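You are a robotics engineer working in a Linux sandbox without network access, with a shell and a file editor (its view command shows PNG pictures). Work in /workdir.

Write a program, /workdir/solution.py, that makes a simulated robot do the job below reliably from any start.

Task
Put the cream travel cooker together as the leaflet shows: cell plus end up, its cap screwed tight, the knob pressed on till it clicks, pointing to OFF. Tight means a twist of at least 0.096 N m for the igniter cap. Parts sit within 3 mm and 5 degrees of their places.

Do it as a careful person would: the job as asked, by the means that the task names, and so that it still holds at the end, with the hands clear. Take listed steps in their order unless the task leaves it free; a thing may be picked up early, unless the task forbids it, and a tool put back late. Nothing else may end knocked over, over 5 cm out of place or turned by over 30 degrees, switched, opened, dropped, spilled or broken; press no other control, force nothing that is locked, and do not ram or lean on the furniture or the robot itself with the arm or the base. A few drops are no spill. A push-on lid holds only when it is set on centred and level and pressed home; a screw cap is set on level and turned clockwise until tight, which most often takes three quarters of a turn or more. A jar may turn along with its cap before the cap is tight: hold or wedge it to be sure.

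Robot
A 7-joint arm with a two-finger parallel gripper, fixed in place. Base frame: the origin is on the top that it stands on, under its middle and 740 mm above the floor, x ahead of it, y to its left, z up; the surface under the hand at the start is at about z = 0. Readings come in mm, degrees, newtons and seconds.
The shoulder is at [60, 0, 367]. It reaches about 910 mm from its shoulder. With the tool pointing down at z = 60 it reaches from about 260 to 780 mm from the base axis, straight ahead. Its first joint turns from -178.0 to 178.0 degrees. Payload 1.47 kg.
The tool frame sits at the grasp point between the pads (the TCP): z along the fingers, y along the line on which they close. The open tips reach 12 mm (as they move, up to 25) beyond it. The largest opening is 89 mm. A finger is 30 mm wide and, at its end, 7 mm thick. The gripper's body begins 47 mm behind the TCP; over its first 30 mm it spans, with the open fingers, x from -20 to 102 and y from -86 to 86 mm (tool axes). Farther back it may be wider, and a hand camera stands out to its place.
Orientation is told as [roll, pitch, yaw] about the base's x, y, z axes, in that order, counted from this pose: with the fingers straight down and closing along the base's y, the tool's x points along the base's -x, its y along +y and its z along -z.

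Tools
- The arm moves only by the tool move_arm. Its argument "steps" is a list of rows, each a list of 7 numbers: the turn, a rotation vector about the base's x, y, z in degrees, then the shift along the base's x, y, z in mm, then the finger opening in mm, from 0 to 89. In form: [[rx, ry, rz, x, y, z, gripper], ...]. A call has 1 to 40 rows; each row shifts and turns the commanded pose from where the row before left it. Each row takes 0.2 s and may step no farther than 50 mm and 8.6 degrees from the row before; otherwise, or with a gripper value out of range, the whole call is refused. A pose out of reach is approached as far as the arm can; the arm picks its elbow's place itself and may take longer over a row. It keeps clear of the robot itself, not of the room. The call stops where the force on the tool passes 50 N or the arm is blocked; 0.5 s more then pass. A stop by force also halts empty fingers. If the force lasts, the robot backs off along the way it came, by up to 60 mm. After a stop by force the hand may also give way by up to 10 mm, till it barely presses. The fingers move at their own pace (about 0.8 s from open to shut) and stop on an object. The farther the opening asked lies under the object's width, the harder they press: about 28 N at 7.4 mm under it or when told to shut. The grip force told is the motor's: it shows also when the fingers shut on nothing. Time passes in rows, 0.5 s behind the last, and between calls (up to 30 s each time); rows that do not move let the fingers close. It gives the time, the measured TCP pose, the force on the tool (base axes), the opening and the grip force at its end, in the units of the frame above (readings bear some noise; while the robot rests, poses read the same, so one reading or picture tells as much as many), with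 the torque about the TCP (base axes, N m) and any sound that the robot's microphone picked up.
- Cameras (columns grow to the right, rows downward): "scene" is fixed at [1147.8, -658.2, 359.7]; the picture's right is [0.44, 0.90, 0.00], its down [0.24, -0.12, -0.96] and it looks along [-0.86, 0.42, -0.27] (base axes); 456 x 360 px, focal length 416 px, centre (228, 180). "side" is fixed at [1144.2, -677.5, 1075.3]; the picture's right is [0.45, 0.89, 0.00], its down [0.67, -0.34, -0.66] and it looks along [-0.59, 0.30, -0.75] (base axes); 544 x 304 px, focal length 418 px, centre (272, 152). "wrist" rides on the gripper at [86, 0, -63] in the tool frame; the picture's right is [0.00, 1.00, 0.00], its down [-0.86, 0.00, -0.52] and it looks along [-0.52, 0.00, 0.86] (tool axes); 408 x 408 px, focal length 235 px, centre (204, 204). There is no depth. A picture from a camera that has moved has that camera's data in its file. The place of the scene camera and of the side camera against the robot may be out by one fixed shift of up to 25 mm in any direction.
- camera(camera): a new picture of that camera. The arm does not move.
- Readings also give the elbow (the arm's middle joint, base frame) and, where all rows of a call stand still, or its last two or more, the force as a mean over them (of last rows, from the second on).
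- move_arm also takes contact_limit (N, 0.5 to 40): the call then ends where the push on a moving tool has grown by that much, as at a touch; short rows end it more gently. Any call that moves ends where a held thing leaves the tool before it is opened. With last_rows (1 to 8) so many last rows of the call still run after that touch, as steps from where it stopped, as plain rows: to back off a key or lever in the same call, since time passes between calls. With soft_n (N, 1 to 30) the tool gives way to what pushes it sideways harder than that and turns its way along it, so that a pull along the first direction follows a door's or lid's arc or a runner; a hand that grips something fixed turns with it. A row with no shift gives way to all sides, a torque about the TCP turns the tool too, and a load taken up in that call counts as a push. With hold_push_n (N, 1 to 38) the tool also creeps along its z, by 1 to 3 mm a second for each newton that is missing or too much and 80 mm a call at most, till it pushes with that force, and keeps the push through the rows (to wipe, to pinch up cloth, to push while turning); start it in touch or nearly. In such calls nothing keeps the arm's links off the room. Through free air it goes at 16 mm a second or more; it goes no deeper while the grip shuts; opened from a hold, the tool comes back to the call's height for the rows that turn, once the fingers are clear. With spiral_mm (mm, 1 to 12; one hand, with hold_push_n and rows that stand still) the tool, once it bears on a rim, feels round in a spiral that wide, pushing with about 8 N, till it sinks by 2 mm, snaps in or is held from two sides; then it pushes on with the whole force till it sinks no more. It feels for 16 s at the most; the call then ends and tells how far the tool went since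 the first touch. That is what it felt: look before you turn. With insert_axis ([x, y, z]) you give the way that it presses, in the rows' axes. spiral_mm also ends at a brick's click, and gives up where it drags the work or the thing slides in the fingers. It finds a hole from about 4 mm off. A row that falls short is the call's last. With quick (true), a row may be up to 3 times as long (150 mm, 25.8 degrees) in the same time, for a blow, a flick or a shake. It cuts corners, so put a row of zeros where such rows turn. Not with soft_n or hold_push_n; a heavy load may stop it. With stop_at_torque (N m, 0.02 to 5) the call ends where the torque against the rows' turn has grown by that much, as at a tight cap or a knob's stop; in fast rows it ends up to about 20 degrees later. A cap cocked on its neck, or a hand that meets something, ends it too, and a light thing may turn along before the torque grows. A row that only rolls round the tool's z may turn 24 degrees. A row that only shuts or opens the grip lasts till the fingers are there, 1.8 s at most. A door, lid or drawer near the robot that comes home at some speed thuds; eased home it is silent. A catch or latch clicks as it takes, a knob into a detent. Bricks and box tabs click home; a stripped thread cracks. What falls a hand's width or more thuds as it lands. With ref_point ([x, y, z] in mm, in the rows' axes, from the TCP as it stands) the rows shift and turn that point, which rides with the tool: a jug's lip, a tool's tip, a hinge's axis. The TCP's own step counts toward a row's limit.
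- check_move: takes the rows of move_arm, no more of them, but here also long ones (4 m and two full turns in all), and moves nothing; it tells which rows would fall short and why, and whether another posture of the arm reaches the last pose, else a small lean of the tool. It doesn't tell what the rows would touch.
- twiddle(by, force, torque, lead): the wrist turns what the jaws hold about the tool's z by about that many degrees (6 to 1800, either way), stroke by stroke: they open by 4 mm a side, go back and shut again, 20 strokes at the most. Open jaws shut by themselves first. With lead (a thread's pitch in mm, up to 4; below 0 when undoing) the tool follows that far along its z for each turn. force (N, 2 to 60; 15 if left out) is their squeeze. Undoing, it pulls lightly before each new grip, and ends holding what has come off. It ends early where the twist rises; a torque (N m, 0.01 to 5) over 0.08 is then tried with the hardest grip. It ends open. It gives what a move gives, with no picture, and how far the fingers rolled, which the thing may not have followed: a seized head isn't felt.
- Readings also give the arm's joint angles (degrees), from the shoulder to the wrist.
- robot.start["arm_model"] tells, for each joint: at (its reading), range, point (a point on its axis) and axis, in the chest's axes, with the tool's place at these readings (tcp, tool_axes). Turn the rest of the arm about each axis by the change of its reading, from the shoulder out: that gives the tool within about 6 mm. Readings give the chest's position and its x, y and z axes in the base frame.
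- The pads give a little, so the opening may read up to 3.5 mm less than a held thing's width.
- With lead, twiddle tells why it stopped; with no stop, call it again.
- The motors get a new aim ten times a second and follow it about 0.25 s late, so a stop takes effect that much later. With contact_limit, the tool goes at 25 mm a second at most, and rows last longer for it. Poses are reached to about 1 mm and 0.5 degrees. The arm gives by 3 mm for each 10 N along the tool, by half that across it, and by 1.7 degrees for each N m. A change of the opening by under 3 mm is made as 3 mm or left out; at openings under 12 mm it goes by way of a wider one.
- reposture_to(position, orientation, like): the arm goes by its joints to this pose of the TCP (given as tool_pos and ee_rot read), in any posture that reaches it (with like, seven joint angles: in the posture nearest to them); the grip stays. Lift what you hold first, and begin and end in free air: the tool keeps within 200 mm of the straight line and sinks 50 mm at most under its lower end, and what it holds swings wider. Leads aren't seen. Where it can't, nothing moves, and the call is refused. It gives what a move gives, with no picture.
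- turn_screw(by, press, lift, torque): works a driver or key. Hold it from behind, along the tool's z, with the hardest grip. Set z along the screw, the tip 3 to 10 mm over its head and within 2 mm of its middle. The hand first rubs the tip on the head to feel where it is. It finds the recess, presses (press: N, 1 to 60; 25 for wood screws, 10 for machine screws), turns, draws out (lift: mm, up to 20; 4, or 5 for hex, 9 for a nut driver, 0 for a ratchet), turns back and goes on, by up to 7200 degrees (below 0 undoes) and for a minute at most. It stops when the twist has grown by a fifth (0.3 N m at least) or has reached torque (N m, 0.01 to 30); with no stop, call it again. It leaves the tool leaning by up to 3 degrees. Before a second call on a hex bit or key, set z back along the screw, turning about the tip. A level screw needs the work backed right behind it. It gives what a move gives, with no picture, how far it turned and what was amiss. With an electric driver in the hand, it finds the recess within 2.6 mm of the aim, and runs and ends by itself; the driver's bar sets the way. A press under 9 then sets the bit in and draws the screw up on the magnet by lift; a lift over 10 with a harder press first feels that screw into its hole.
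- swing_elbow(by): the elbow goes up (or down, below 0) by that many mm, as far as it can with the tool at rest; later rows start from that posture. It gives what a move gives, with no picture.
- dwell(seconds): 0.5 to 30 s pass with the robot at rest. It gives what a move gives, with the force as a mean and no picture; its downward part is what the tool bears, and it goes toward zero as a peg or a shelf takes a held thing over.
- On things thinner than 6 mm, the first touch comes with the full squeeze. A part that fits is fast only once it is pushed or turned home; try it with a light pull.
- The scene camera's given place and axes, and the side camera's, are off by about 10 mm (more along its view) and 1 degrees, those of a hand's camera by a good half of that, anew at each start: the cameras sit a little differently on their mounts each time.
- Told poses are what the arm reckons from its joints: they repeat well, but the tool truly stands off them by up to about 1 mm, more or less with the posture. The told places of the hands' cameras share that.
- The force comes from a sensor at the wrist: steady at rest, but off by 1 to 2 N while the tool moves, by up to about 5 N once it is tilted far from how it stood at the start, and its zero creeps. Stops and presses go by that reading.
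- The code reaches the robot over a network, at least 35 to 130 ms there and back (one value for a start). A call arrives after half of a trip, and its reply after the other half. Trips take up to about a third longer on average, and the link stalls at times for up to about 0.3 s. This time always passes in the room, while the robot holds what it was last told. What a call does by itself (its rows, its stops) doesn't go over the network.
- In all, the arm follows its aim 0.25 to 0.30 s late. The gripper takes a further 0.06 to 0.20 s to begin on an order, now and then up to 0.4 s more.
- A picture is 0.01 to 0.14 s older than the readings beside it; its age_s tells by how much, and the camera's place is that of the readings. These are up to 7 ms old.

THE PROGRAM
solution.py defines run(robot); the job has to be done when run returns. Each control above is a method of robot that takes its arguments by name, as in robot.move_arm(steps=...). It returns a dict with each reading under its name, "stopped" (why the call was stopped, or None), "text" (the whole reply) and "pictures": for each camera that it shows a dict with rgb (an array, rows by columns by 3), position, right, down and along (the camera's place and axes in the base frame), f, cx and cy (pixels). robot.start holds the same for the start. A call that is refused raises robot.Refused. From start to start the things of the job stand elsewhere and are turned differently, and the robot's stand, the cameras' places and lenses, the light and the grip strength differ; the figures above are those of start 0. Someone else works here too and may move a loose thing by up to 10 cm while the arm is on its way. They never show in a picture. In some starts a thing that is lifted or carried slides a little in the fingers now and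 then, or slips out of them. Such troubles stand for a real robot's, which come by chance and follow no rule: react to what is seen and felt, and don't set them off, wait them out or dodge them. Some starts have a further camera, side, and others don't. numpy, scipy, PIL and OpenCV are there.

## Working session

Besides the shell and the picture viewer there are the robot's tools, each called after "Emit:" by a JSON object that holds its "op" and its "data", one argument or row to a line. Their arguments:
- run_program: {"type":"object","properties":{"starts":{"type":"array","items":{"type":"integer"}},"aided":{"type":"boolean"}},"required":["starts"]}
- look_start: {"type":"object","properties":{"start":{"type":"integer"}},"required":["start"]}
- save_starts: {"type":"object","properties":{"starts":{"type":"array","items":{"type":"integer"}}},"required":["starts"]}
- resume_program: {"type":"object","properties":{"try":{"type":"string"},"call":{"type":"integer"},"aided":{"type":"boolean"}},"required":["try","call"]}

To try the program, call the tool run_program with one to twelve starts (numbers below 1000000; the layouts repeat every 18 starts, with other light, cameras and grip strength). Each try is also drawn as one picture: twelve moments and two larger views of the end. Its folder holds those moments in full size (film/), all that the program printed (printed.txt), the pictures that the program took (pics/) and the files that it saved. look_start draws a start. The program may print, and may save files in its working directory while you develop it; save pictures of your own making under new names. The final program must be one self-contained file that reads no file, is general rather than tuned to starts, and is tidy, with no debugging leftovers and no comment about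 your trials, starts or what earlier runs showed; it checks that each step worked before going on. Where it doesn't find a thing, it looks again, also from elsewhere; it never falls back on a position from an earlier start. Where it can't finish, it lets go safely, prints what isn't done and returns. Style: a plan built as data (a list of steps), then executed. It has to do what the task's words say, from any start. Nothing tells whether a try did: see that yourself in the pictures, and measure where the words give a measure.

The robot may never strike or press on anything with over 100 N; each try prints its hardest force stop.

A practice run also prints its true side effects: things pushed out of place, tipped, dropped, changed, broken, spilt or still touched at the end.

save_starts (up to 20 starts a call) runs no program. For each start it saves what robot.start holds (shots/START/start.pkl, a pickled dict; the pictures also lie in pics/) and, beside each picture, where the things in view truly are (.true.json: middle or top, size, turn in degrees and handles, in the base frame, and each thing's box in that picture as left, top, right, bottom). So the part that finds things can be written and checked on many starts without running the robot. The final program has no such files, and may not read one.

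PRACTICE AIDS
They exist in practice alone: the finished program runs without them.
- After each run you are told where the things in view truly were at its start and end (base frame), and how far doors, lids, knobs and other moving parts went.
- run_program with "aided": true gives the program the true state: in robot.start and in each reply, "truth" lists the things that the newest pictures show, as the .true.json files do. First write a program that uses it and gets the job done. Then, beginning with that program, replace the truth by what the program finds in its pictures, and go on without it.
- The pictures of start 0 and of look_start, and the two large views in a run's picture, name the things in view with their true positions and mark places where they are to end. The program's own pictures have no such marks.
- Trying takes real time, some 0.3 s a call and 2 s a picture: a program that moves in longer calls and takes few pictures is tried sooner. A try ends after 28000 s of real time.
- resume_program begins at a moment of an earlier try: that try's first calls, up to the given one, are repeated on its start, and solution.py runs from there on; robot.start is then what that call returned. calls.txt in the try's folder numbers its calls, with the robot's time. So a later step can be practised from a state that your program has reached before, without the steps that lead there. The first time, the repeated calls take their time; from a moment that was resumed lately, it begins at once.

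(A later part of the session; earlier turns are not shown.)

```bash
cd /workdir && sed -n 1,270p dev/p6_job.py
```

```text
# ---------------------------------------------------------------- getting about and finding things

SEEN, UNMOVED, CLEARLY_SEEN = 0.3, 0.36, 0.4
STEADY = (0.4, 0.4, FIXED, FIXED, FIXED, 0.15)
STANDING = (9, 9, 0.3, FIXED, FIXED, 5)
SEATED = (1, 1, 3, 3, 3, 3)
IN_HAND = (1, 0.3, 3, 0.5, 5, 1)
CAMERA = (86, 0, -63)
ROUGH_GAINS = ((1, 1, 1), (1, 1.08, 1.16), (1.14, 1.07, 1))
CALIBRATION_POSES = ((70, 290, 0), (0, 150, -45), (0, 150, -135), (0, 150, 45), (0, 150, 135), (-70, 290, 90))


class Scout:
    """Takes the hand camera about, and keeps the bench up to date with what it shows."""

    def __init__(self, robot):
        self.robot, self.arm, self.mount, self.bench = robot, Arm(robot), Mount(), Bench()
        self.held = None                # the part between the fingers
        self.hold = None                # its pose in the tool's frame
        self.balked = []                # tool poses from which a part could not be seen or got at
        self.unmoved = UNMOVED          # the likeness that shows the cooker to be where it was

    def look(self, mount=None):
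        near = [(fingers(round(self.arm.gap)), self.arm.pose)]
        return View(self.robot.camera(camera="wrist")["pictures"]["wrist"], mount or self.mount, near)

    def travel(self, target):
        """Goes to a pose, as high as it takes to pass over everything on the way."""
        arm, start = self.arm, self.arm.aim
        body = np.vstack([PALM_POINTS, finger_points(round(max(arm.gap, arm.opening)))])
        if self.held:
            body = np.vstack([body, carry(self.hold, self.held.shape.cloud[::3])])
        for height in np.arange(min(start[2, 3], target[2, 3]), 700, 15):
            ends = [arm.drawn_in(shift(z=max(height - pose[2, 3], 0)) @ pose) for pose in (start, target)]
            way = arm.path(*ends, 25, 15)
            if height > 400 or all(self.bench.clearances(carry(pose, body)).min() > 20 for pose in way):
                break
        if height > start[2, 3] + 1:
            arm.move(ends[0], 20)
        arm.move(ends[1])
        arm.square_elbow()
        arm.move(target)

    def overhead(self, azimuth):
        """The pose from which the camera looks straight down from high up."""
        pose = tool_pose((0, 0, 0), azimuth + 180, 31)
        eye = self.arm.shoulder * [1, 1, 0] + 480 * heading(azimuth) + 600 * UP
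        return put(pose, eye - carry(pose, CAMERA))

    def view_of(self, point, roll=0):
        """Looks at a point from a forearm's length above it, or as nearly so as the arm can."""
        azimuth = self.arm.azimuth(point)
        upright = tool_pose(40 * heading(azimuth + roll) + 235 * UP, azimuth + 180 + roll)
        options = [(abs(swing) / 5, shift(*point) @ turn(*swing * heading(azimuth + 90)) @ upright)
                   for swing in range(-50, 51, 10)]
        self.travel(min(options, key=lambda option: option[0] + self.arm.strain(option[1])
                        + self.bench.crowding(option[1], OPEN))[1])
        return self.look()

    def find_cooker(self):
        """Finds the cooker from high up, then calibrates the camera's mount on it."""
        arm = self.arm
        ahead = arm.azimuth(self.robot.start["tool_pos"])
        arm.move(shift(z=420 - arm.pose[2, 3]) @ arm.pose)
        arm.reposture(self.overhead(ahead))
        for aside in (0, -25, -50, -75, -100, 25, 50, 75, 100):
            arm.move(self.overhead(ahead + aside))
            found = [(*spot_cooker(self.look(mount)), mount) for mount in map(Mount, ROUGH_GAINS)]
            cooker, likeness, self.mount = max(found, key=itemgetter(1))
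            note("cooker", cooker, likeness, *[entry[1] for entry in found])
            if likeness > SEEN:
                break
        else:
            raise Trouble("the cooker is nowhere to be seen")
        middle, views = carry(cooker, COOKER.middle * [1, 1, 0]), []
        azimuth = arm.azimuth(middle)
        for out, height, roll in CALIBRATION_POSES:
            arm.move(tool_pose(middle + out * heading(azimuth) + height * UP, azimuth + 180 + roll))
            arm.square_elbow()
            views.append(self.look())
        cooker = calibrate(views, self.mount, cooker)
        note("cooker", cooker, *[view.likeness(COOKER, cooker) for view in views])
        note("mount", self.mount.offset)
        if min(view.likeness(COOKER, cooker) for view in views) < CLEARLY_SEEN:
            raise Trouble("the views of the cooker do not agree")
        self.bench.cooker, self.mount.gains = cooker, white_balance(views, cooker)
        note("gains", None, *self.mount.gains)

    def survey(self):
        """Finds the leaflet and the large parts from high up, then the small ones beside the bowl."""
        bench, views = self.bench, []
        for aside in (40, 0, -40):
            self.travel(self.overhead(self.arm.azimuth(place(bench.cooker)) + aside))
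            views.append(self.look())

        def in_views(shape, level, yaws, pixels_apart):
            poses, others = [], bench.things(STAND)
            for view in views:
                start = shift(*place(view.camera)[:2], level)
                offsets = grid((380, 380, 0), pixels_apart * view.pixel_size(place(start)))
                poses += search([view], shape, spun(start, yaws), offsets, others)
            return best_fit(views, shape, poses, FLAT, others, reaches=(6, 4, 3, 2, 2))

        bench.loose, bench.scenery = {}, {STAND: np.eye(4)}
        leaflet, likeness = in_views(LEAFLET, 0, range(0, 360, 6), 4.5)
        note("leaflet", leaflet, likeness)
        if likeness > 0.25:
            bench.scenery[LEAFLET] = leaflet
        for part, yaws in ((PAN_TRIVET, range(0, 90, 5)), (SPILL_BOWL, [0])):
            self.accept(part, *in_views(part.shape, TRAY_FLOOR, yaws, 2), least=0.2)
        self.locate(SPILL_BOWL)
        self.survey_tray(place(bench.loose.get(SPILL_BOWL, bench.cooker)))

    def survey_tray(self, bowl):
        bench, view = self.bench, self.view_of(bowl)
        bench.clearing = bowl
        for part in (GAS_BURNER, FLAME_CROWN, IGNITER_CELL, GAS_KNOB, IGNITER_CAP):
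            shape, level = (CELL_IN_HOLDER, HOLDER_FLOOR) if part is IGNITER_CELL else (part.shape, 0)
            self.accept(part, *spot(view, shape, [shift(*bowl[:2], TRAY_FLOOR + level)], 220, bench.things()))
            if shape is CELL_IN_HOLDER and part in bench.loose:
                bench.scenery[HOLDER] = bench.loose[part]
        tray, likeness = spot(view, TRAY, spun(shift(*bowl[:2]), range(0, 90, 3)), 100, bench.things())
        note("tray", tray, likeness)
        if likeness > 0.2:
            bench.scenery[TRAY_RIM] = tray

    def accept(self, part, pose, likeness, least=SEEN):
        note(part.name, pose, likeness)
        if likeness > least:
            self.bench.record(part, pose)
        else:
            self.bench.lose(part, place(pose if likeness else self.bench.cooker))

    def examine(self, part, point):
        """Looks at a place from three sides; gives the likeliest pose of a part there, and its likeness."""
        views = [self.view_of(point * [1, 1, 0], roll) for roll in (-80, 80, 0)][::-1]
        pose, likeness = self.on_seat(part, views)
        if likeness < CLEARLY_SEEN:
            ways = attitudes(60, range(0, 90, 15)) if part is PAN_TRIVET else attitudes(180, [0])
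            pose, likeness = spot_fallen(views, part.shape, ways, point, self.bench.things())
            pose = settle_spin(part, views[0], pose, turn(z=bearing(pose[:3, 2])) @ turn(y=tilt_of(pose)))
        note(part.name, pose, likeness, "tilt", tilt_of(pose), *[view.likeness(part.shape, pose, self.bench.things()) for view in views])
        return pose, likeness

    def locate(self, part):
        """Looks for a lost part where it was last, then at places farther and farther off."""
        bench = self.bench
        if part not in bench.lost:
            return
        self.arm.opening = OPEN
        for point in bench.lost[part] + np.array(sorted(grid((660, 660, 0), 220), key=length)):
            if not 120 < length((point - self.arm.shoulder)[:2]) < 920 or length(point - place(bench.cooker)) > 560:
                continue
            pose, likeness = self.examine(part, point)
            if likeness > SEEN and length((place(pose) - point)[:2]) > 70:
                pose, likeness = self.examine(part, place(pose))
            if likeness > CLEARLY_SEEN:
                bench.record(part, pose)
                return
        raise Trouble(f"the {part.name} is nowhere to be seen")

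    def sight(self, part, view, leeway):
        """Finds a loose part anew, and makes sure that it has not moved by more than the leeway."""
        bench = self.bench
        before, shape = bench.loose[part], bench.guise(part)
        for span, swing, least in ((8, 6, SEEN), (130, 45, CLEARLY_SEEN)):
            seen, likeness = spot(view, shape, part.spins(before, swing), span, bench.things(shape))
            note(part.name, seen, likeness)
            if likeness > least:
                break
        else:
            bench.lose(part, place(before))
            self.balked.append(self.arm.pose)
            raise Trouble(f"the {part.name} is not where it was")
        bench.loose[part] = settle_spin(part, view, seen, before)
        if shape is CELL_IN_HOLDER:
            bench.scenery[HOLDER] = seen
        if length(place(seen) - place(before)) > leeway:
            raise Trouble(f"the {part.name} has moved")

    def sight_cooker(self, view, close_up=False):
        """Refines the cooker's pose; if it has been moved, finds it anew and has the step begin again."""
        bench = self.bench
        seen, likeness = best_fit([view], COOKER, [bench.cooker], STEADY, self.load() + bench.things(COOKER))
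        note("cooker", seen, likeness)
        if likeness > self.unmoved - 0.12 * close_up:
            bench.cooker = seen
            return
        for roll in (0, -80, 80):
            view = self.view_of(carry(bench.cooker, COOKER.middle), roll)
            view.near += self.load()
            seen, anew = spot(view, COOKER, spun(bench.cooker, range(-48, 49, 3)), 140)
            note("cooker", seen, anew)
            if anew > SEEN:
                if length(carry(seen, (*TUBE, DECK)) - carry(bench.cooker, (*TUBE, DECK))) < 2:
                    self.unmoved = likeness - 0.05
                bench.cooker = seen
                break
        raise Trouble("the cooker had to be found anew")

    def on_seat(self, part, views):
        """The pose of a part that is taken to be on its seat, and how well the views bear it out."""
        due = self.bench.cooker @ shift(*part.seat)
        starts = [shift(z=rise) @ pose for rise, pose in product((0, 2, 4, 7), part.spins(due, 3))]
        seen, likeness = best_fit(views, part.shape, starts, SEATED, self.bench.things(part.shape))
        seen = settle_spin(part, views[0], seen, due)
        note("seated", inverse(due) @ seen, likeness)
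        return seen, likeness

    def track(self, view):
        """Follows the held part as it slides or swings between the pads."""
        tool, part = self.arm.pose, self.held
        if self.dropped():
            raise Trouble(f"the {part.name} has left the fingers")
        pads, before = tool @ shift(z=fingertip(part.width) - 6), tool @ self.hold
        swung = [pads @ turn(y=swing) @ inverse(pads) @ before for swing in range(-24, 25, 3)]
        offsets = grid((5, 0, 10), 1.25) @ tool[:3, :3].T - 6 * UP
        others, least = self.bench.things(), 0.2
        for starts in ([before], search([view], part.shape, [before], offsets, others),
                       search([view], part.shape, swung, offsets, others)):
            seen, likeness = best_fit([view], part.shape, starts, IN_HAND, others, frame=pads)
            if likeness > least + 0.05:
                self.hold, least = inverse(tool) @ settle_spin(part, view, seen, before), likeness
        note("hold", self.hold, least)
        note(part.name, tool @ self.hold)

    def load(self):
        return [(self.held.shape, self.arm.pose @ self.hold)] if self.held else []

    def dropped(self):
        return self.held is not None and self.arm.gap < self.held.width - 3.5


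# ---------------------------------------------------------------- handling

class Job(Scout):
    """The actions of the plan. Each one checks its outcome, and does nothing if it is not needed."""

    def __init__(self, robot):
        super().__init__(robot)
        self.origin = None  # the pose from which the held part was taken
        self.goal = None    # the pose at which it is to be set down, in the cooker's frame

    def misgivings(self, tool):
        """The cost of coming at a part much as the hand has done in vain."""
        return sum(8 * ramp(length(turn_between(tool, other)), 40, 0) for other in self.balked)

    def easiest(self, part, ways):
        """Of the ways to take and set down a part, the one that is least awkward for arm and hand."""
        arm, bench, shape = self.arm, self.bench, self.bench.guise(part)

        def strain(tool):
            return arm.strain(tool, tool @ shift(z=-95), shift(z=70) @ tool)

        best = (np.inf, None, None)
        for cost, grasp, goals in sorted(((cost + strain(grasp), grasp, goals) for cost, grasp, goals in ways),
                                         key=itemgetter(0)):
            if cost >= best[0]:
                break
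            cost += self.misgivings(grasp)
            cost += max(bench.crowding(grasp, part.width + play, shape) for play in (0, 18))
            cost += bench.crowding(grasp @ shift(z=-50), OPEN, shape)
            grip = inverse(bench.loose[part]) @ grasp
            ends = [(cost + strain(goal @ grip), goal) for goal in goals if cost < best[0]]
            for total, goal in sorted(ends, key=itemgetter(0)):
                if total < best[0]:
                    total += bench.crowding(goal @ grip, part.width + 10, shape, spare=21 if part.ledge else 14)
                if total < best[0]:
                    best = total, grasp, goal
        if best[1] is None:
```

```bash
cd /workdir && sed -n 270,530p dev/p6_job.py; cat dev/debug.py dev/drops.py dev/build.sh dev/judge.py dev/off.py; cat /tmp/sub.py
```

```text
        if best[1] is None:
            raise Trouble(f"the hand cannot get at the {part.name}")
        note("grasp", best[1], best[0], arm.roll(best[1]), slant_of(best[1]), slant_of(best[2] @ inverse(bench.loose[part]) @ best[1]), tilt_of(best[2]))
        return best[1:]

    def take(self, part, ways):
        """Closes in on a loose part, looking again at each stage, then grips and lifts it."""
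        arm, bench, views = self.arm, self.bench, []
        shape, arm.opening = bench.guise(part), OPEN
        for back, leeway in ((95, 30), (50, 3)):
            before = bench.loose[part]
            grasp, goal = self.easiest(part, ways(part))
            self.travel(grasp @ shift(z=-back))
            views.append(self.look())
            self.sight(part, views[-1], leeway)
        pose = settle_spin(part, views[1], fit(views, shape, bench.loose[part], STANDING), before)
        arm.grip(part.width + 18)
        self.reach_in(pose @ inverse(before) @ grasp)
        self.sight(part, self.look(), 2.5)
        arm.grip(0)
        if not -3.5 < arm.gap - part.width < 7.5:
            bench.lose(part, place(pose))
            raise Trouble(f"the fingers did not close on the {part.name}")
        view = self.look()
        pose = settle_spin(part, view, fit([view], shape, bench.loose.pop(part), FLAT), pose)
        self.held, self.hold = part, inverse(arm.pose) @ pose
        self.origin, self.goal = pose, inverse(bench.cooker) @ goal
        note("hold", self.hold)
        note(part.name, pose)
        if arm.touches(shift(z=35) @ arm.aim, 5, 9):
            if not self.dropped():
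                self.held, bench.loose[part] = None, pose
            raise Trouble(f"the {part.name} did not come up with the hand")
        arm.sounds.clear()
        self.track(self.look())

    def reach_in(self, grasp):
        if self.arm.touches(grasp, 3, 5) and length(place(self.arm.pose) - place(grasp)) > 3:
            self.balked.append(grasp)
            raise Trouble("the fingers met something on their way in")

    def over_goal(self, rise):
        return shift(z=rise) @ self.bench.cooker @ self.goal @ inverse(self.hold)

    def let_go(self, part):
        """Opens the fingers a little and draws them back."""
        arm, self.held = self.arm, None
        arm.grip(max(arm.gap, part.width) + 12)
        arm.move(arm.pose @ shift(z=-55), 10)
        arm.grip(OPEN)

    def set_down(self, part):
        """Lowers the held part until it bears on what is under its goal, and leaves it there."""
        arm = self.arm
        self.travel(self.over_goal(30))
        self.track(self.look())
        arm.move(self.over_goal(20), 10)
        arm.touches(self.over_goal(-6), 1.5, 3)
        self.bench.lose(part, carry(arm.pose @ self.hold, part.shape.middle))
        self.let_go(part)

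    def stand_up(self, part):
        """Sets a part that has toppled back on its foot, a quarter turn at a time."""
        for _ in range(4):
            if part not in self.bench.loose or not part.waist or tilt_of(self.bench.loose[part]) < TOPPLED:
                return
            self.take(part, self.bench.ways_to_right)
            self.set_down(part)
            self.locate(part)
        raise Trouble(f"the {part.name} does not stay upright")

    def pick(self, part):
        if part in self.bench.loose:
            self.take(part, self.bench.ways_to_seat)

    def seat(self, part):
        """Lines the held part up with its seat by sight, lowers it by touch and lets it go."""
        if self.held is not part:
            return
        arm, lead = self.arm, part.entry - part.seat[2]

        def lowered(rise):
            tool = self.over_goal(rise)
            return shift(z=max(part.ledge + 2 - carry(tool, finger_corners(part.width))[:, 2].min(), 0)) @ tool

        def proud():
            return (arm.pose - lowered(part.sinks))[2, 3]

        self.travel(self.over_goal(lead + 35))
        for rise in (8, 4):
            view = self.look()
            self.track(view)
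            self.sight_cooker(view)
            if arm.touches(self.over_goal(lead + rise), 5, 6):
                raise Trouble(f"the {part.name} met something over its seat")
        arm.touches(lowered(-4), 1.5, 3)
        note("proud", arm.pose @ self.hold, proud())
        if proud() > 1.5 and part.waist and not self.dropped():
            arm.feel_in()
            note("proud", arm.pose @ self.hold, proud())
        self.sight_cooker(self.look(), close_up=True)
        if proud() > 4.5 or self.dropped():
            raise Trouble(f"the {part.name} did not go into its seat")
        self.bench.seated[part] = shift(z=part.sinks) @ self.goal
        self.let_go(part)

    def straddle(self, part):
        """Sets the open fingers around a part that sits on the cooker, and makes sure of how it sits."""
        arm, bench = self.arm, self.bench
        arm.opening = part.width + 14
        point = carry(bench.cooker, part.seat) + (part.sinks + 9.5) * UP
        options = (grip_at(part, point, arm.azimuth(point) + 180 + roll, lean)
                   for roll, lean in product((30, 70, 110), LEANS))
        grasp = inverse(bench.cooker) @ min(options, key=lambda tool: (
            slant_of(tool) + arm.strain(tool) + self.misgivings(tool) + bench.crowding(tool, arm.opening, part.shape)))
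        self.travel(bench.cooker @ grasp @ shift(z=-50))
        self.sight_cooker(self.look())
        self.reach_in(bench.cooker @ grasp)
        view = self.look()
        self.sight_cooker(view, close_up=True)
        self.accept(part, *self.on_seat(part, [view]))
        if part not in bench.seated:
            self.balked.append(arm.pose)
            raise Trouble(f"the {part.name} does not sit level on its seat")

    def screw(self, part):
        """Turns the cap clockwise until it resists with twice the twist that counts as tight."""
        self.straddle(part)
        stopped = None
        for _ in range(2):
            stopped = stopped or self.arm.call("twiddle", by=900, force=20, torque=0.2, lead=2)["stopped"]
        self.arm.take_stock()
        self.let_go(part)
        if "torque asked" not in str(stopped):
            raise Trouble(f"the {part.name} did not get tight")

    def point_to_off(self, part):
        """Turns the gripped knob on its stem if its pointer is off the mark."""
        seen, likeness = self.on_seat(part, [self.look()])
        twist = part.twist(inverse(self.bench.cooker) @ seen)
        if likeness > SEEN and abs(twist) > 1.2:
            self.arm.move(nudged(self.arm.aim, place(seen), np.r_[0, 0, 0, 0, 0, -twist]))

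    def press(self, part):
        """Pushes the knob down, a little harder each time, until it clicks."""
        arm, bench = self.arm, self.bench
        self.straddle(part)
        arm.grip(0)
        self.point_to_off(part)
        for _ in range(40):
            if not arm.heard("snap", "click") and arm.force[2] < 44:
                arm.nudge(np.r_[np.clip(arm.force[:2] / 6, -1.5, 1.5), -1.5])
        arm.ease()
        self.point_to_off(part)
        self.let_go(part)
        if not arm.heard("snap", "click"):
            bench.loose[part] = bench.cooker @ bench.seated.pop(part)
            raise Trouble(f"the {part.name} did not click")

    def inspect(self, part):
        """Makes sure that a part is home; in doubt, looks from other sides too."""
        bench, view = self.bench, self.look()

        def home():
            return part in bench.seated and part.is_home(bench.seated[part])

        self.sight_cooker(view)
        self.accept(part, *self.on_seat(part, [view]))
        if not home():
            bench.lose(part, carry(bench.cooker, part.seat))
            self.locate(part)
        if not home():
            raise Trouble(f"the {part.name} does not sit as it should")

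    def stand_clear(self):
        self.sight_cooker(self.view_of(carry(self.bench.cooker, COOKER.middle)))

    def recover(self):
        """Frees the hand after a trouble, so that the step can begin anew."""
        arm = self.arm
        arm.wait()
        arm.ease()
        if self.dropped():
            self.bench.lose(self.held, carry(arm.pose @ self.hold, self.held.shape.middle))
            self.held = None
        if not self.held and arm.opening == 0:
            arm.grip(arm.gap + 14)
        arm.touches(arm.drawn_in(shift(z=40) @ arm.pose), 5, 12)

    def give_up(self):
        """Puts back what is held and leaves the hand open above the table."""
        if self.held:
            self.goal = inverse(self.bench.cooker) @ self.origin
            with suppress(Trouble):
                self.set_down(self.held)
        if self.held:
            self.arm.touches(shift(z=-self.arm.pose[2, 3]) @ self.arm.pose, 5, 4)
            self.let_go(self.held)
        self.recover()


# ---------------------------------------------------------------- the plan

@dataclass(frozen=True)
class Step:
    title: str
    actions: tuple
    arguments: tuple = ()


BRING = (Job.locate, Job.stand_up, Job.pick, Job.seat)
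ATTEMPTS = 7
PLAN = [
    Step("find the cooker", (Job.find_cooker,)),
    Step("find the parts", (Job.survey,)),
    Step("set the spill bowl into the well", (*BRING, Job.inspect), (SPILL_BOWL,)),
    Step("set the burner on the jet", (*BRING, Job.inspect), (GAS_BURNER,)),
    Step("set the flame crown on top", (*BRING, Job.inspect), (FLAME_CROWN,)),
    Step("set the trivet on the deck", (*BRING, Job.inspect), (PAN_TRIVET,)),
    Step("put the cell in, plus end up", (*BRING, Job.inspect), (IGNITER_CELL,)),
    Step("screw the cap on tight", (*BRING, Job.screw, Job.inspect), (IGNITER_CAP,)),
    Step("press the knob on, pointing to OFF", (*BRING, Job.press, Job.inspect), (GAS_KNOB,)),
    Step("take the hand away", (Job.stand_clear,)),
]


def carry_out(job, step):
    """Tries a step until it works; returns None, or the last trouble."""
    problem = None
    job.balked, job.unmoved = [], UNMOVED
    for _ in range(ATTEMPTS):
        try:
            for action in step.actions:
                note("== " + step.title, None, action.__name__)
                action(job, *step.arguments)
            return None
        except Trouble as trouble:
            note("TROUBLE", None, str(trouble))
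            print(f"{step.title}: {trouble}")
            problem = trouble
        with suppress(Trouble):
            job.recover()
    return problem


def run(robot):
    job = Job(robot)
    for index, step in enumerate(PLAN):
        if carry_out(job, step):
            with suppress(Trouble):
                job.give_up()
            print("Not done:", "; ".join(left.title for left in PLAN[index:]))
            return
    print("The cooker is put together.")


import pickle as _pk, time as _time
_NAMES = dict(bowl='steel spill bowl', burner='grey burner', crown='brass flame crown', trivet='black trivet', cell='igniter cell', cap='igniter cap', knob='red gas knob', cooker='cream travel cooker', leaflet='cooker leaflet')
_MID = dict(bowl=(0, 0, 17), burner=(0, 0, 23), crown=(0, 0, 10), trivet=(0, 0, 31), cell=(0, 0, 25), cap=(0, 0, 12), knob=(0, 0, 11), cooker=(33, 11, 42), leaflet=(0, 96, 133))
_T = {}; _LOG = []
def _log(s): _LOG.append(s.replace("the force on the tool changed by as much as was asked; the commanded pose now lies on the row's line, as far along as the tool got", 'TOUCH').replace('move_ar ', ''))
def _f(v, n=1): return '[' + ' '.join('%.*f' % (n, x) for x in v) + ']'
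def note(name, pose=None, *more):
    s = '   # %s' % name
    if pose is not None: s += ' %s yaw %.1f zax %s' % (_f(place(pose)), yaw_of(pose), _f(np.degrees(np.arcsin(np.clip(pose[:2, 2], -1, 1)))))
    s += ' ' + ' '.join('%.2f' % m if not isinstance(m, str) else m for m in more)
    t = _T.get(_NAMES.get(name))
    if t and pose is not None: s += '   ERR %s yaw %.1f true tilt %s' % (_f(carry(pose, _MID[name]) - t['centre']), wrap(yaw_of(pose) - t['yaw'], 90 if name == 'trivet' else 360), t['tilt'])
    _log(s)
_STD = ('time', 'tool_pos', 'ee_rot', 'ft_force', 'wrist_torque', 'finger_gap', 'grasp_force', 'joint angles', 'elbow', 'joints allow', 'chest', 'taken', 'stops so far')
class _Spy:
    def __init__(s, r):
        s._r = r; s.start = r.start; s.Refused = r.Refused; s._n = 0; s._t0 = _time.time(); s._last = r.start
        _T.update({t['name']: t for t in r.start.get('truth', [])})
    def __getattr__(s, k):
        def f(**a):
            if _time.time() - s._t0 > 2400: raise TimeoutError('practice limit')
            s._n += 1; o = getattr(s._r, k)(**a)
            _T.update({t['name']: t for t in o.get('truth') or []})
            if k == 'camera':
                l = s._last; _log('%d pic' % s._n)
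                _pk.dump(dict(pic=o['pictures'][a['camera']], truth=dict(_T), tool=(l['tool_pos'], l['ee_rot'], l['finger_gap'])), open('v%03d.pkl' % s._n, 'wb'))
            elif 'tool_pos' in o:
                s._last = o; st = a.pop('steps', None)
                ex = ' | '.join(l for l in o['text'].splitlines() if not l.startswith(_STD) and not l.startswith('mean'))
                _log('%d t%.0f %s %s%s -> %s %s F%s T%s gap %.1f/%.0f q %s el%.0f %s' % (s._n, o['time'], k[:7], '%dx%s g%.0f ' % (len(st), _f(np.sum(st, 0)[2:6], 0), st[-1][6]) if st else '', a if a and k != 'reposture_to' else '', _f(o['tool_pos']), _f(o['ee_rot']), _f(o['ft_force']), _f(o['wrist_torque'], 2), o['finger_gap'], o['grasp_force'], _f(np.array(o['joint angles'])[[2, 3, 6, 1]], 0), o['elbow'][2], ('!! ' + ex if ex else '') + (' STOP ' + o['stopped'] if o['stopped'] and o['stopped'] not in ex else '')))
            else: _log('%d %s %s' % (s._n, k, o['text']))
            return o
        return f
_run = run
def run(robot):
    t0 = _time.time(); _LOG.clear(); _T.clear()
    try: _run(_Spy(robot))
    finally:
        _log('real %.0f s, cpu %.0f s' % (_time.time() - t0, _time.process_time())); open('log.txt', 'w').write('\n'.join(_LOG) + '\n')


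# practice only: lets go of a part on purpose, to exercise the recovery
_DROPS = {606: dict(cell='lift'), 568: dict(cell='rise'), 328: dict(cell=0.5), 389: dict(knob='rise', cap='rise'), 336: dict(burner='rise', knob=0.6), 311: dict(crown=0.8, cap=0.5),
          380: dict(burner=0.5), 580: dict(trivet=0.6, cap=0.9), 324: dict(bowl=0.6), 318: dict(burner=0.9), 316: dict(cell=0.9, knob=1.0), 581: dict(crown=0.3, cap=1.0)}
_seat, _todo = Job.seat, []
def _dropping(job, part):
    if not _todo: _todo.append(dict(_DROPS.get(round([t for t in job.robot.start['truth'] if 'travel' in t['name']][0]['centre'][0]), {})))
    if job.held is part and part.name in _todo[0]:
        when, arm = _todo[0].pop(part.name), job.arm; move = arm.move
        def drop(rows):
            arm.opening = arm.gap + 6; arm.send(rows + [STILL] * 3); arm.grip(0); arm.take_stock(); arm.move = move
            raise Trouble('PRACTICE DROP')
        def spied(target, pace=30.0):
            if length((place(target) - place(arm.aim))[:2]) < 40: return move(target, pace)
            if when == 'rise': drop([])
            poses = arm.path(arm.aim, target, pace); rows = [np.r_[turn_between(a, b), place(b) - place(a)] for a, b in zip(poses, poses[1:])]
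            k = max(int(when * len(rows)), 2); gap = arm.gap
            arm.call('move_arm', steps=[[float(x) for x in r] + [0.0 if i < k - 1 else gap + 6] for i, r in enumerate(rows[:k + 1])]); drop([])
        if when == 'lift': drop([])
        arm.move = spied
    _seat(job, part)
_dropping.__name__ = 'seat'
PLAN = [Step(s.title, tuple(_dropping if a is _seat else a for a in s.actions), s.arguments) for s in PLAN]
cd /workdir; cat dev/p[0-9]_*.py dev/debug.py > solution.py; python3 -c "import solution"; rm -rf __pycache__
exec(open('/workdir/dev/off.py').read())
Z=dict(bowl=71,burner=77,crown=103,trivet=101,cell=65,cap=82,knob=83)
for d in sorted(glob.glob('/workdir/runs/%s*'%sys.argv[1]),key=lambda d:int(d.split('start')[1])):
    log=open(d+'/log.txt').read(); v=load(sorted(glob.glob(d+'/v*.pkl'))[-1],Mount()); bad=[]; worst=0
    if v.truth:
        c=tpose(v,'cooker')
        for n,p in PARTS.items():
            t=v.truth[NAMES[n]]; e=carry(inverse(c),t['centre'])-[*p.seat[:2],Z[n]]; y=wrap(t['yaw']-yaw_of(c),p.period) if p.period else 0; worst=max(worst,length(e))
            if length(e)>3.2 or t['tilt']>2 or abs(y)>2: bad.append('%s %s tilt %d yaw %d'%(n,e.round(),t['tilt'],y))
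    F=max(length([float(x) for x in f.split()]) for f in re.findall(r' F\[(.*?)\]',log))
    print(os.path.basename(d),'worst %.1f'%worst,bad,'F%.0f'%F,'elbow',min(map(int,re.findall(r' el(\d+)',log))),'spirals',log.count('spiral_mm'),'leant',log.count('leant'),'blocked',log.count('was blocked'),'q3',max(abs(int(x)) for x in re.findall(r' q \[(-?\d+)',log)[2:]),'troubles',log.count('TROUBLE'),log.splitlines()[-1])
import glob,os,pickle,time,sys
exec(''.join(open(f).read() for f in sorted(glob.glob('/workdir/dev/p[0-9]_*.py'))))
np.set_printoptions(precision=2,suppress=True,linewidth=200)
NAMES=dict(bowl='steel spill bowl',burner='grey burner',crown='brass flame crown',trivet='black trivet',cell='igniter cell',cap='igniter cap',knob='red gas knob',cooker='cream travel cooker',leaflet='cooker leaflet',holder='cell holder')
def load(f,mount):
    o=pickle.load(open(f,'rb'));tool=shift(*o['tool'][0]);tool[:3,:3]=Rotation.from_euler('xyz',o['tool'][1],degrees=True).as_matrix();tool=tool@DOWN
    v=View(o['pic'],mount,[(Shape(finger_blocks(o['tool'][2])),tool)]);v.truth=o.get('truth');v.tool=tool;v.o=o;return v
def tpose(v,k):
    t=v.truth[NAMES[k]];p=shift(*t['centre'][:2],t['foot_top_z'][0])@turn(z=t['yaw'])
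    return p@shift(-33,-11,0) if k=='cooker' else p@shift(0,-96,0) if k=='leaflet' else p
def draw(v,things,sc=2,others=()):
    im=cv2.resize(np.clip(v.image,0,255).astype(np.uint8)[...,::-1],None,fx=sc,fy=sc,interpolation=cv2.INTER_CUBIC).copy()
    for sh,p in things:
        P,n=v.outline(sh,p,3,True);ok=v.shows(P,others)
        for u,k in zip(v.project(P),ok):
            u=np.rint((u+.5)*sc-.5).astype(int)
            if (u>=0).all() and (u<408*sc).all(): im[u[1],u[0]]=(0,255,0) if k else (255,0,255)
    return im
import re
def mount_of(d):
    l=[x for x in open(d+'/log.txt') if '# mount' in x][-1]; n=[float(x) for x in re.findall(r'-?\d+\.\d+',l)]
    m=Mount(); m.offset=shift(*n[:3])@turn(-n[5],n[4],n[3])
    vs=[load(f,m) for f,a in pics_of(d,'find the cooker')[-6:]]; l=[x for x in open(d+'/log.txt').read().split('# mount')[-2].splitlines() if '# cooker' in x][-1]; n=[float(x) for x in re.findall(r'-?\d+\.\d+',l)]; m.gains=white_balance(vs,shift(*n[:3])@turn(z=n[3]))
    for x in open(d+'/log.txt'):
        if '# gains' in x: m.gains=np.array(x.split()[2:5],float)
    if os.path.exists(d+'/mount.npy'): m.offset=np.load(d+'/mount.npy')
    return m
def pics_of(d,title):
    out=[];cur=None
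    for l in open(d+'/log.txt'):
        if '# == ' in l: cur=l.split('== ')[1].split()
        if l.endswith(' pic\n') and title in ' '.join(cur[:-1]): out.append((d+'/v%03d.pkl'%int(l.split()[0]),cur[-1]))
    return out
def crop(v,p,r,out=300,things=()):
    c=v.project(p); h=r/v.pixel_size(p); sc=out/(2*h)
    M=np.array([[sc,0,out/2-sc*c[0]],[0,sc,out/2-sc*c[1]]]); im=cv2.warpAffine(v.o['pic']['rgb'][...,::-1].copy(),M,(out,out),flags=cv2.INTER_CUBIC)
    for sh,ps in things:
        P,n=v.outline(sh,ps,3,True)
        for u in v.project(P)@M[:,:2].T+M[:,2]: cv2.circle(im,(int(round(u[0])),int(round(u[1]))),1,(0,255,0),-1)
    return im
def sheet(ims,n,f='/tmp/m.png'):
    ims=ims+[ims[0]*0]*(-len(ims)%n); cv2.imwrite(f,np.vstack([np.hstack(ims[i:i+n]) for i in range(0,len(ims),n)]))

PARTS={p.name:p for p in (SPILL_BOWL,GAS_BURNER,FLAME_CROWN,PAN_TRIVET,IGNITER_CELL,IGNITER_CAP,GAS_KNOB)}
MID=dict(bowl=17,burner=23,crown=10,trivet=31,cell=25,cap=12,knob=11)
def note(*a): pass
class FakeRobot:
    start=pickle.load(open('/workdir/shots/0/start.pkl','rb')); Refused=ValueError
def fake(v,skip=None):
    j=Job(FakeRobot); t=v.o['tool']; j.arm.reading=dict(tool_pos=t[0],ee_rot=t[1],finger_gap=t[2],ft_force=[0,0,0]); j.bench.cooker=tpose(v,'cooker')
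    for n,p in PARTS.items():
        if n!=skip and NAMES[n] in v.truth: j.bench.record(p,tpose(v,n))
    if NAMES['holder'] in v.truth: j.bench.scenery[HOLDER]=tpose(v,'holder')@shift(z=4)
    if NAMES['leaflet'] in v.truth: j.bench.scenery[LEAFLET]=tpose(v,'leaflet')
    t=v.truth['second draining tray']; j.bench.scenery[TRAY_RIM]=shift(*t['centre'][:2])@turn(z=t['yaw']); j.bench.clearing=carry(j.bench.scenery[TRAY_RIM],[-40,48,4])
    return j
def why(v,shape,pose,others,r,out=300):
    P,n=v.outline(shape,pose,3,True); sh=v.shows(P,others); e=v.edges[(direction_of(n[sh]),*v.cells(P[sh]))]
    pa={p:(v.paints[p][v.cells(q[v.shows(q,others)])]) for p,q in v.patches(shape,pose).items()}
    txt='%.2f n%d/%d e%.2f '%(v.likeness(shape,pose,others),sh.sum(),len(P),e.mean() if len(e) else 0)+' '.join('%s:%d:%.2f'%(k,len(x),x.mean() if len(x) else 0) for k,x in pa.items())
    p=carry(pose,shape.middle); im=crop(v,p,r,out); c=v.project(p); sc=out/(2*r/v.pixel_size(p))
    for u,w in zip((v.project(P[sh])-c)*sc+out/2,e): cv2.circle(im,(int(round(u[0])),int(round(u[1]))),1,(0,int(255*w),int(255*(1-w))),-1)
    return txt,im
def sub(f,a,b,n=1):
    f='/workdir/dev/'+f; s=open(f).read(); assert s.count(a)>=1,(f,a); assert n==0 or s.count(a)==n,(f,a,s.count(a)); open(f,'w').write(s.replace(a,b))
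```

```bash
cd /workdir && python3 dev/judge.py 020; ls runs | tail -30; ls runs/020_start52 | head; grep -n "TROUBLE\|# cell" runs/020_start52/log.txt | cut -c1-220 | head -40
```

```text
020_start24 worst 354.4 ['crown [342.   7. -70.] tilt 90 yaw 0', 'trivet [-237.  -67.  -66.] tilt 0 yaw 14', 'cell [ 168. -168.  -32.] tilt 0 yaw 0', 'cap [ 251. -191.  -66.] tilt 0 yaw 0', 'knob [337. -87. -68.] tilt 0 yaw 69'] F2 elbow 505 spirals 0 leant 0 blocked 0 q3 60 troubles 3 real 2402 s, cpu 520 s
020_start36 worst 273.3 ['cell [ 61. -39. -50.] tilt 70 yaw 0', 'cap [ 205. -112.  -66.] tilt 0 yaw 0', 'knob [264.  15. -68.] tilt 0 yaw 57'] F3 elbow 435 spirals 0 leant 0 blocked 0 q3 40 troubles 8 real 1275 s, cpu 188 s
020_start37 worst 448.7 ['crown [ 19. 296. -70.] tilt 90 yaw 0', 'trivet [ 103. -273.  -66.] tilt 0 yaw 32', 'cell [-69. 191. -32.] tilt 0 yaw 0', 'cap [-185.  301.  -63.] tilt 90 yaw 0', 'knob [-95. 433. -68.] tilt 0 yaw -77'] F5 elbow 500 spirals 0 leant 3 blocked 6 q3 38 troubles 4 real 2419 s, cpu 536 s
020_start38 worst 1.7 [] F33 elbow 444 spirals 1 leant 0 blocked 0 q3 42 troubles 6 real 2366 s, cpu 382 s
020_start40 worst 1.7 [] F24 elbow 422 spirals 1 leant 0 blocked 0 q3 39 troubles 3 real 2008 s, cpu 304 s
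020_start41 worst 1.2 [] F29 elbow 430 spirals 2 leant 0 blocked 0 q3 45 troubles 2 real 2011 s, cpu 312 s
020_start43 worst 302.8 ['cell [112.  -2. -54.] tilt 90 yaw 0', 'cap [197. -49. -66.] tilt 0 yaw 0', 'knob [289.  57. -68.] tilt 0 yaw 141'] F3 elbow 436 spirals 0 leant 0 blocked 0 q3 44 troubles 2 real 2415 s, cpu 613 s
020_start46 worst 1.2 [] F26 elbow 437 spirals 1 leant 0 blocked 0 q3 48 troubles 2 real 1275 s, cpu 176 s
020_start50 worst 2.1 [] F25 elbow 446 spirals 2 leant 0 blocked 0 q3 44 troubles 1 real 1813 s, cpu 253 s
020_start51 worst 1.1 [] F3 elbow 524 spirals 2 leant 0 blocked 0 q3 46 troubles 3 real 2400 s, cpu 427 s
020_start52 worst 271.6 ['cell [118. -69. -32.] tilt 0 yaw 0', 'cap [190. -47. -66.] tilt 0 yaw 0', 'knob [261.  34. -68.] tilt 0 yaw 49'] F5 elbow 402 spirals 0 leant 0 blocked 0 q3 31 troubles 3 real 2424 s, cpu 619 s
020_start53 worst 109.0 ['knob [ 87. -12. -64.] tilt 162 yaw -115'] F3 elbow 518 spirals 0 leant 0 blocked 0 q3 34 troubles 9 real 1854 s, cpu 268 s
015_start3
015_start6
015_start9
016_start24
016_start36
016_start37
016_start38
016_start40
016_start41
016_start43
016_start46
016_start50
016_start51
016_start52
016_start53
017_start52
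018_start52
019_start52
020_start24
020_start36
020_start37
020_start38
020_start40
020_start41
020_start43
020_start46
020_start50
020_start51
020_start52
020_start53
calls.txt
film
film.png
log.txt
pics
printed.txt
solution.py
v005.pkl
v006.pkl
v007.pkl
60:   # cell [467.7 74.9 8.0] yaw 0.0 zax [-0.0 -0.0] 0.59   ERR [0.7 -0.1 -0.0] yaw -136.0 true tilt 0
275:   # cell [467.4 75.1 8.0] yaw -0.0 zax [0.0 -0.0] 0.49   ERR [0.4 0.1 -0.0] yaw -136.0 true tilt 0
280:   # cell [467.4 75.4 8.0] yaw 0.0 zax [0.0 0.0] 0.56   ERR [0.4 0.4 -0.0] yaw -136.0 true tilt 0
284:   # cell [467.6 75.0 8.0] yaw 0.0 zax [0.0 0.0] 0.55   ERR [0.6 -0.0 -0.0] yaw -136.0 true tilt 0
288:   # cell [467.5 75.0 8.0] yaw 0.0 zax [0.0 -0.0]    ERR [0.5 0.0 -0.0] yaw -137.0 true tilt 1
292:   # cell [466.2 73.8 42.7] yaw 0.0 zax [0.6 -0.3]    ERR [-0.6 -0.4 -0.3] yaw -137.0 true tilt 1
296:   # TROUBLE PRACTICE DROP
311:   # cell [466.8 75.6 7.2] yaw -81.6 zax [0.2 -1.4] 0.39 tilt 1.45 0.29 0.45 0.40   ERR [-0.1 -0.0 -0.8] yaw 130.4 true tilt 0
324:   # cell [376.8 -276.2 87.2] yaw 17.6 zax [45.5 13.1] 0.34 tilt 48.46 0.42 0.38 0.27   ERR [-72.4 -345.6 70.8] yaw -130.4 true tilt 0
330:   # TROUBLE stopped in row 4: the force on the tool passed its limit at 66 N (the readings are from after the stop); the commanded pose is now the measured one
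351:   # cell [466.8 75.3 7.3] yaw -84.2 zax [0.1 -1.1] 0.40 tilt 1.11 0.25 0.41 0.49   ERR [-0.1 -0.2 -0.7] yaw 127.8 true tilt 0
362:   # cell [386.7 -282.8 84.4] yaw 19.7 zax [40.9 13.6] 0.35 tilt 44.10 0.29 0.32 0.33   ERR [-64.0 -351.9 69.3] yaw -128.3 true tilt 0
368:   # TROUBLE stopped in row 4: the force on the tool passed its limit at 63 N (the readings are from after the stop); the commanded pose is now the measured one
388:   # cell [467.1 73.7 7.3] yaw 111.1 zax [-0.3 0.8] 0.39 tilt 0.87 0.25 0.39 0.46   ERR [-0.0 -1.0 -0.7] yaw -36.9 true tilt 0
399:   # cell [515.3 -123.7 17.2] yaw -43.1 zax [-46.8 43.1] 0.16 tilt 92.02 0.21 0.00 0.25   ERR [30.0 -181.6 -16.7] yaw 168.9 true tilt 0
```

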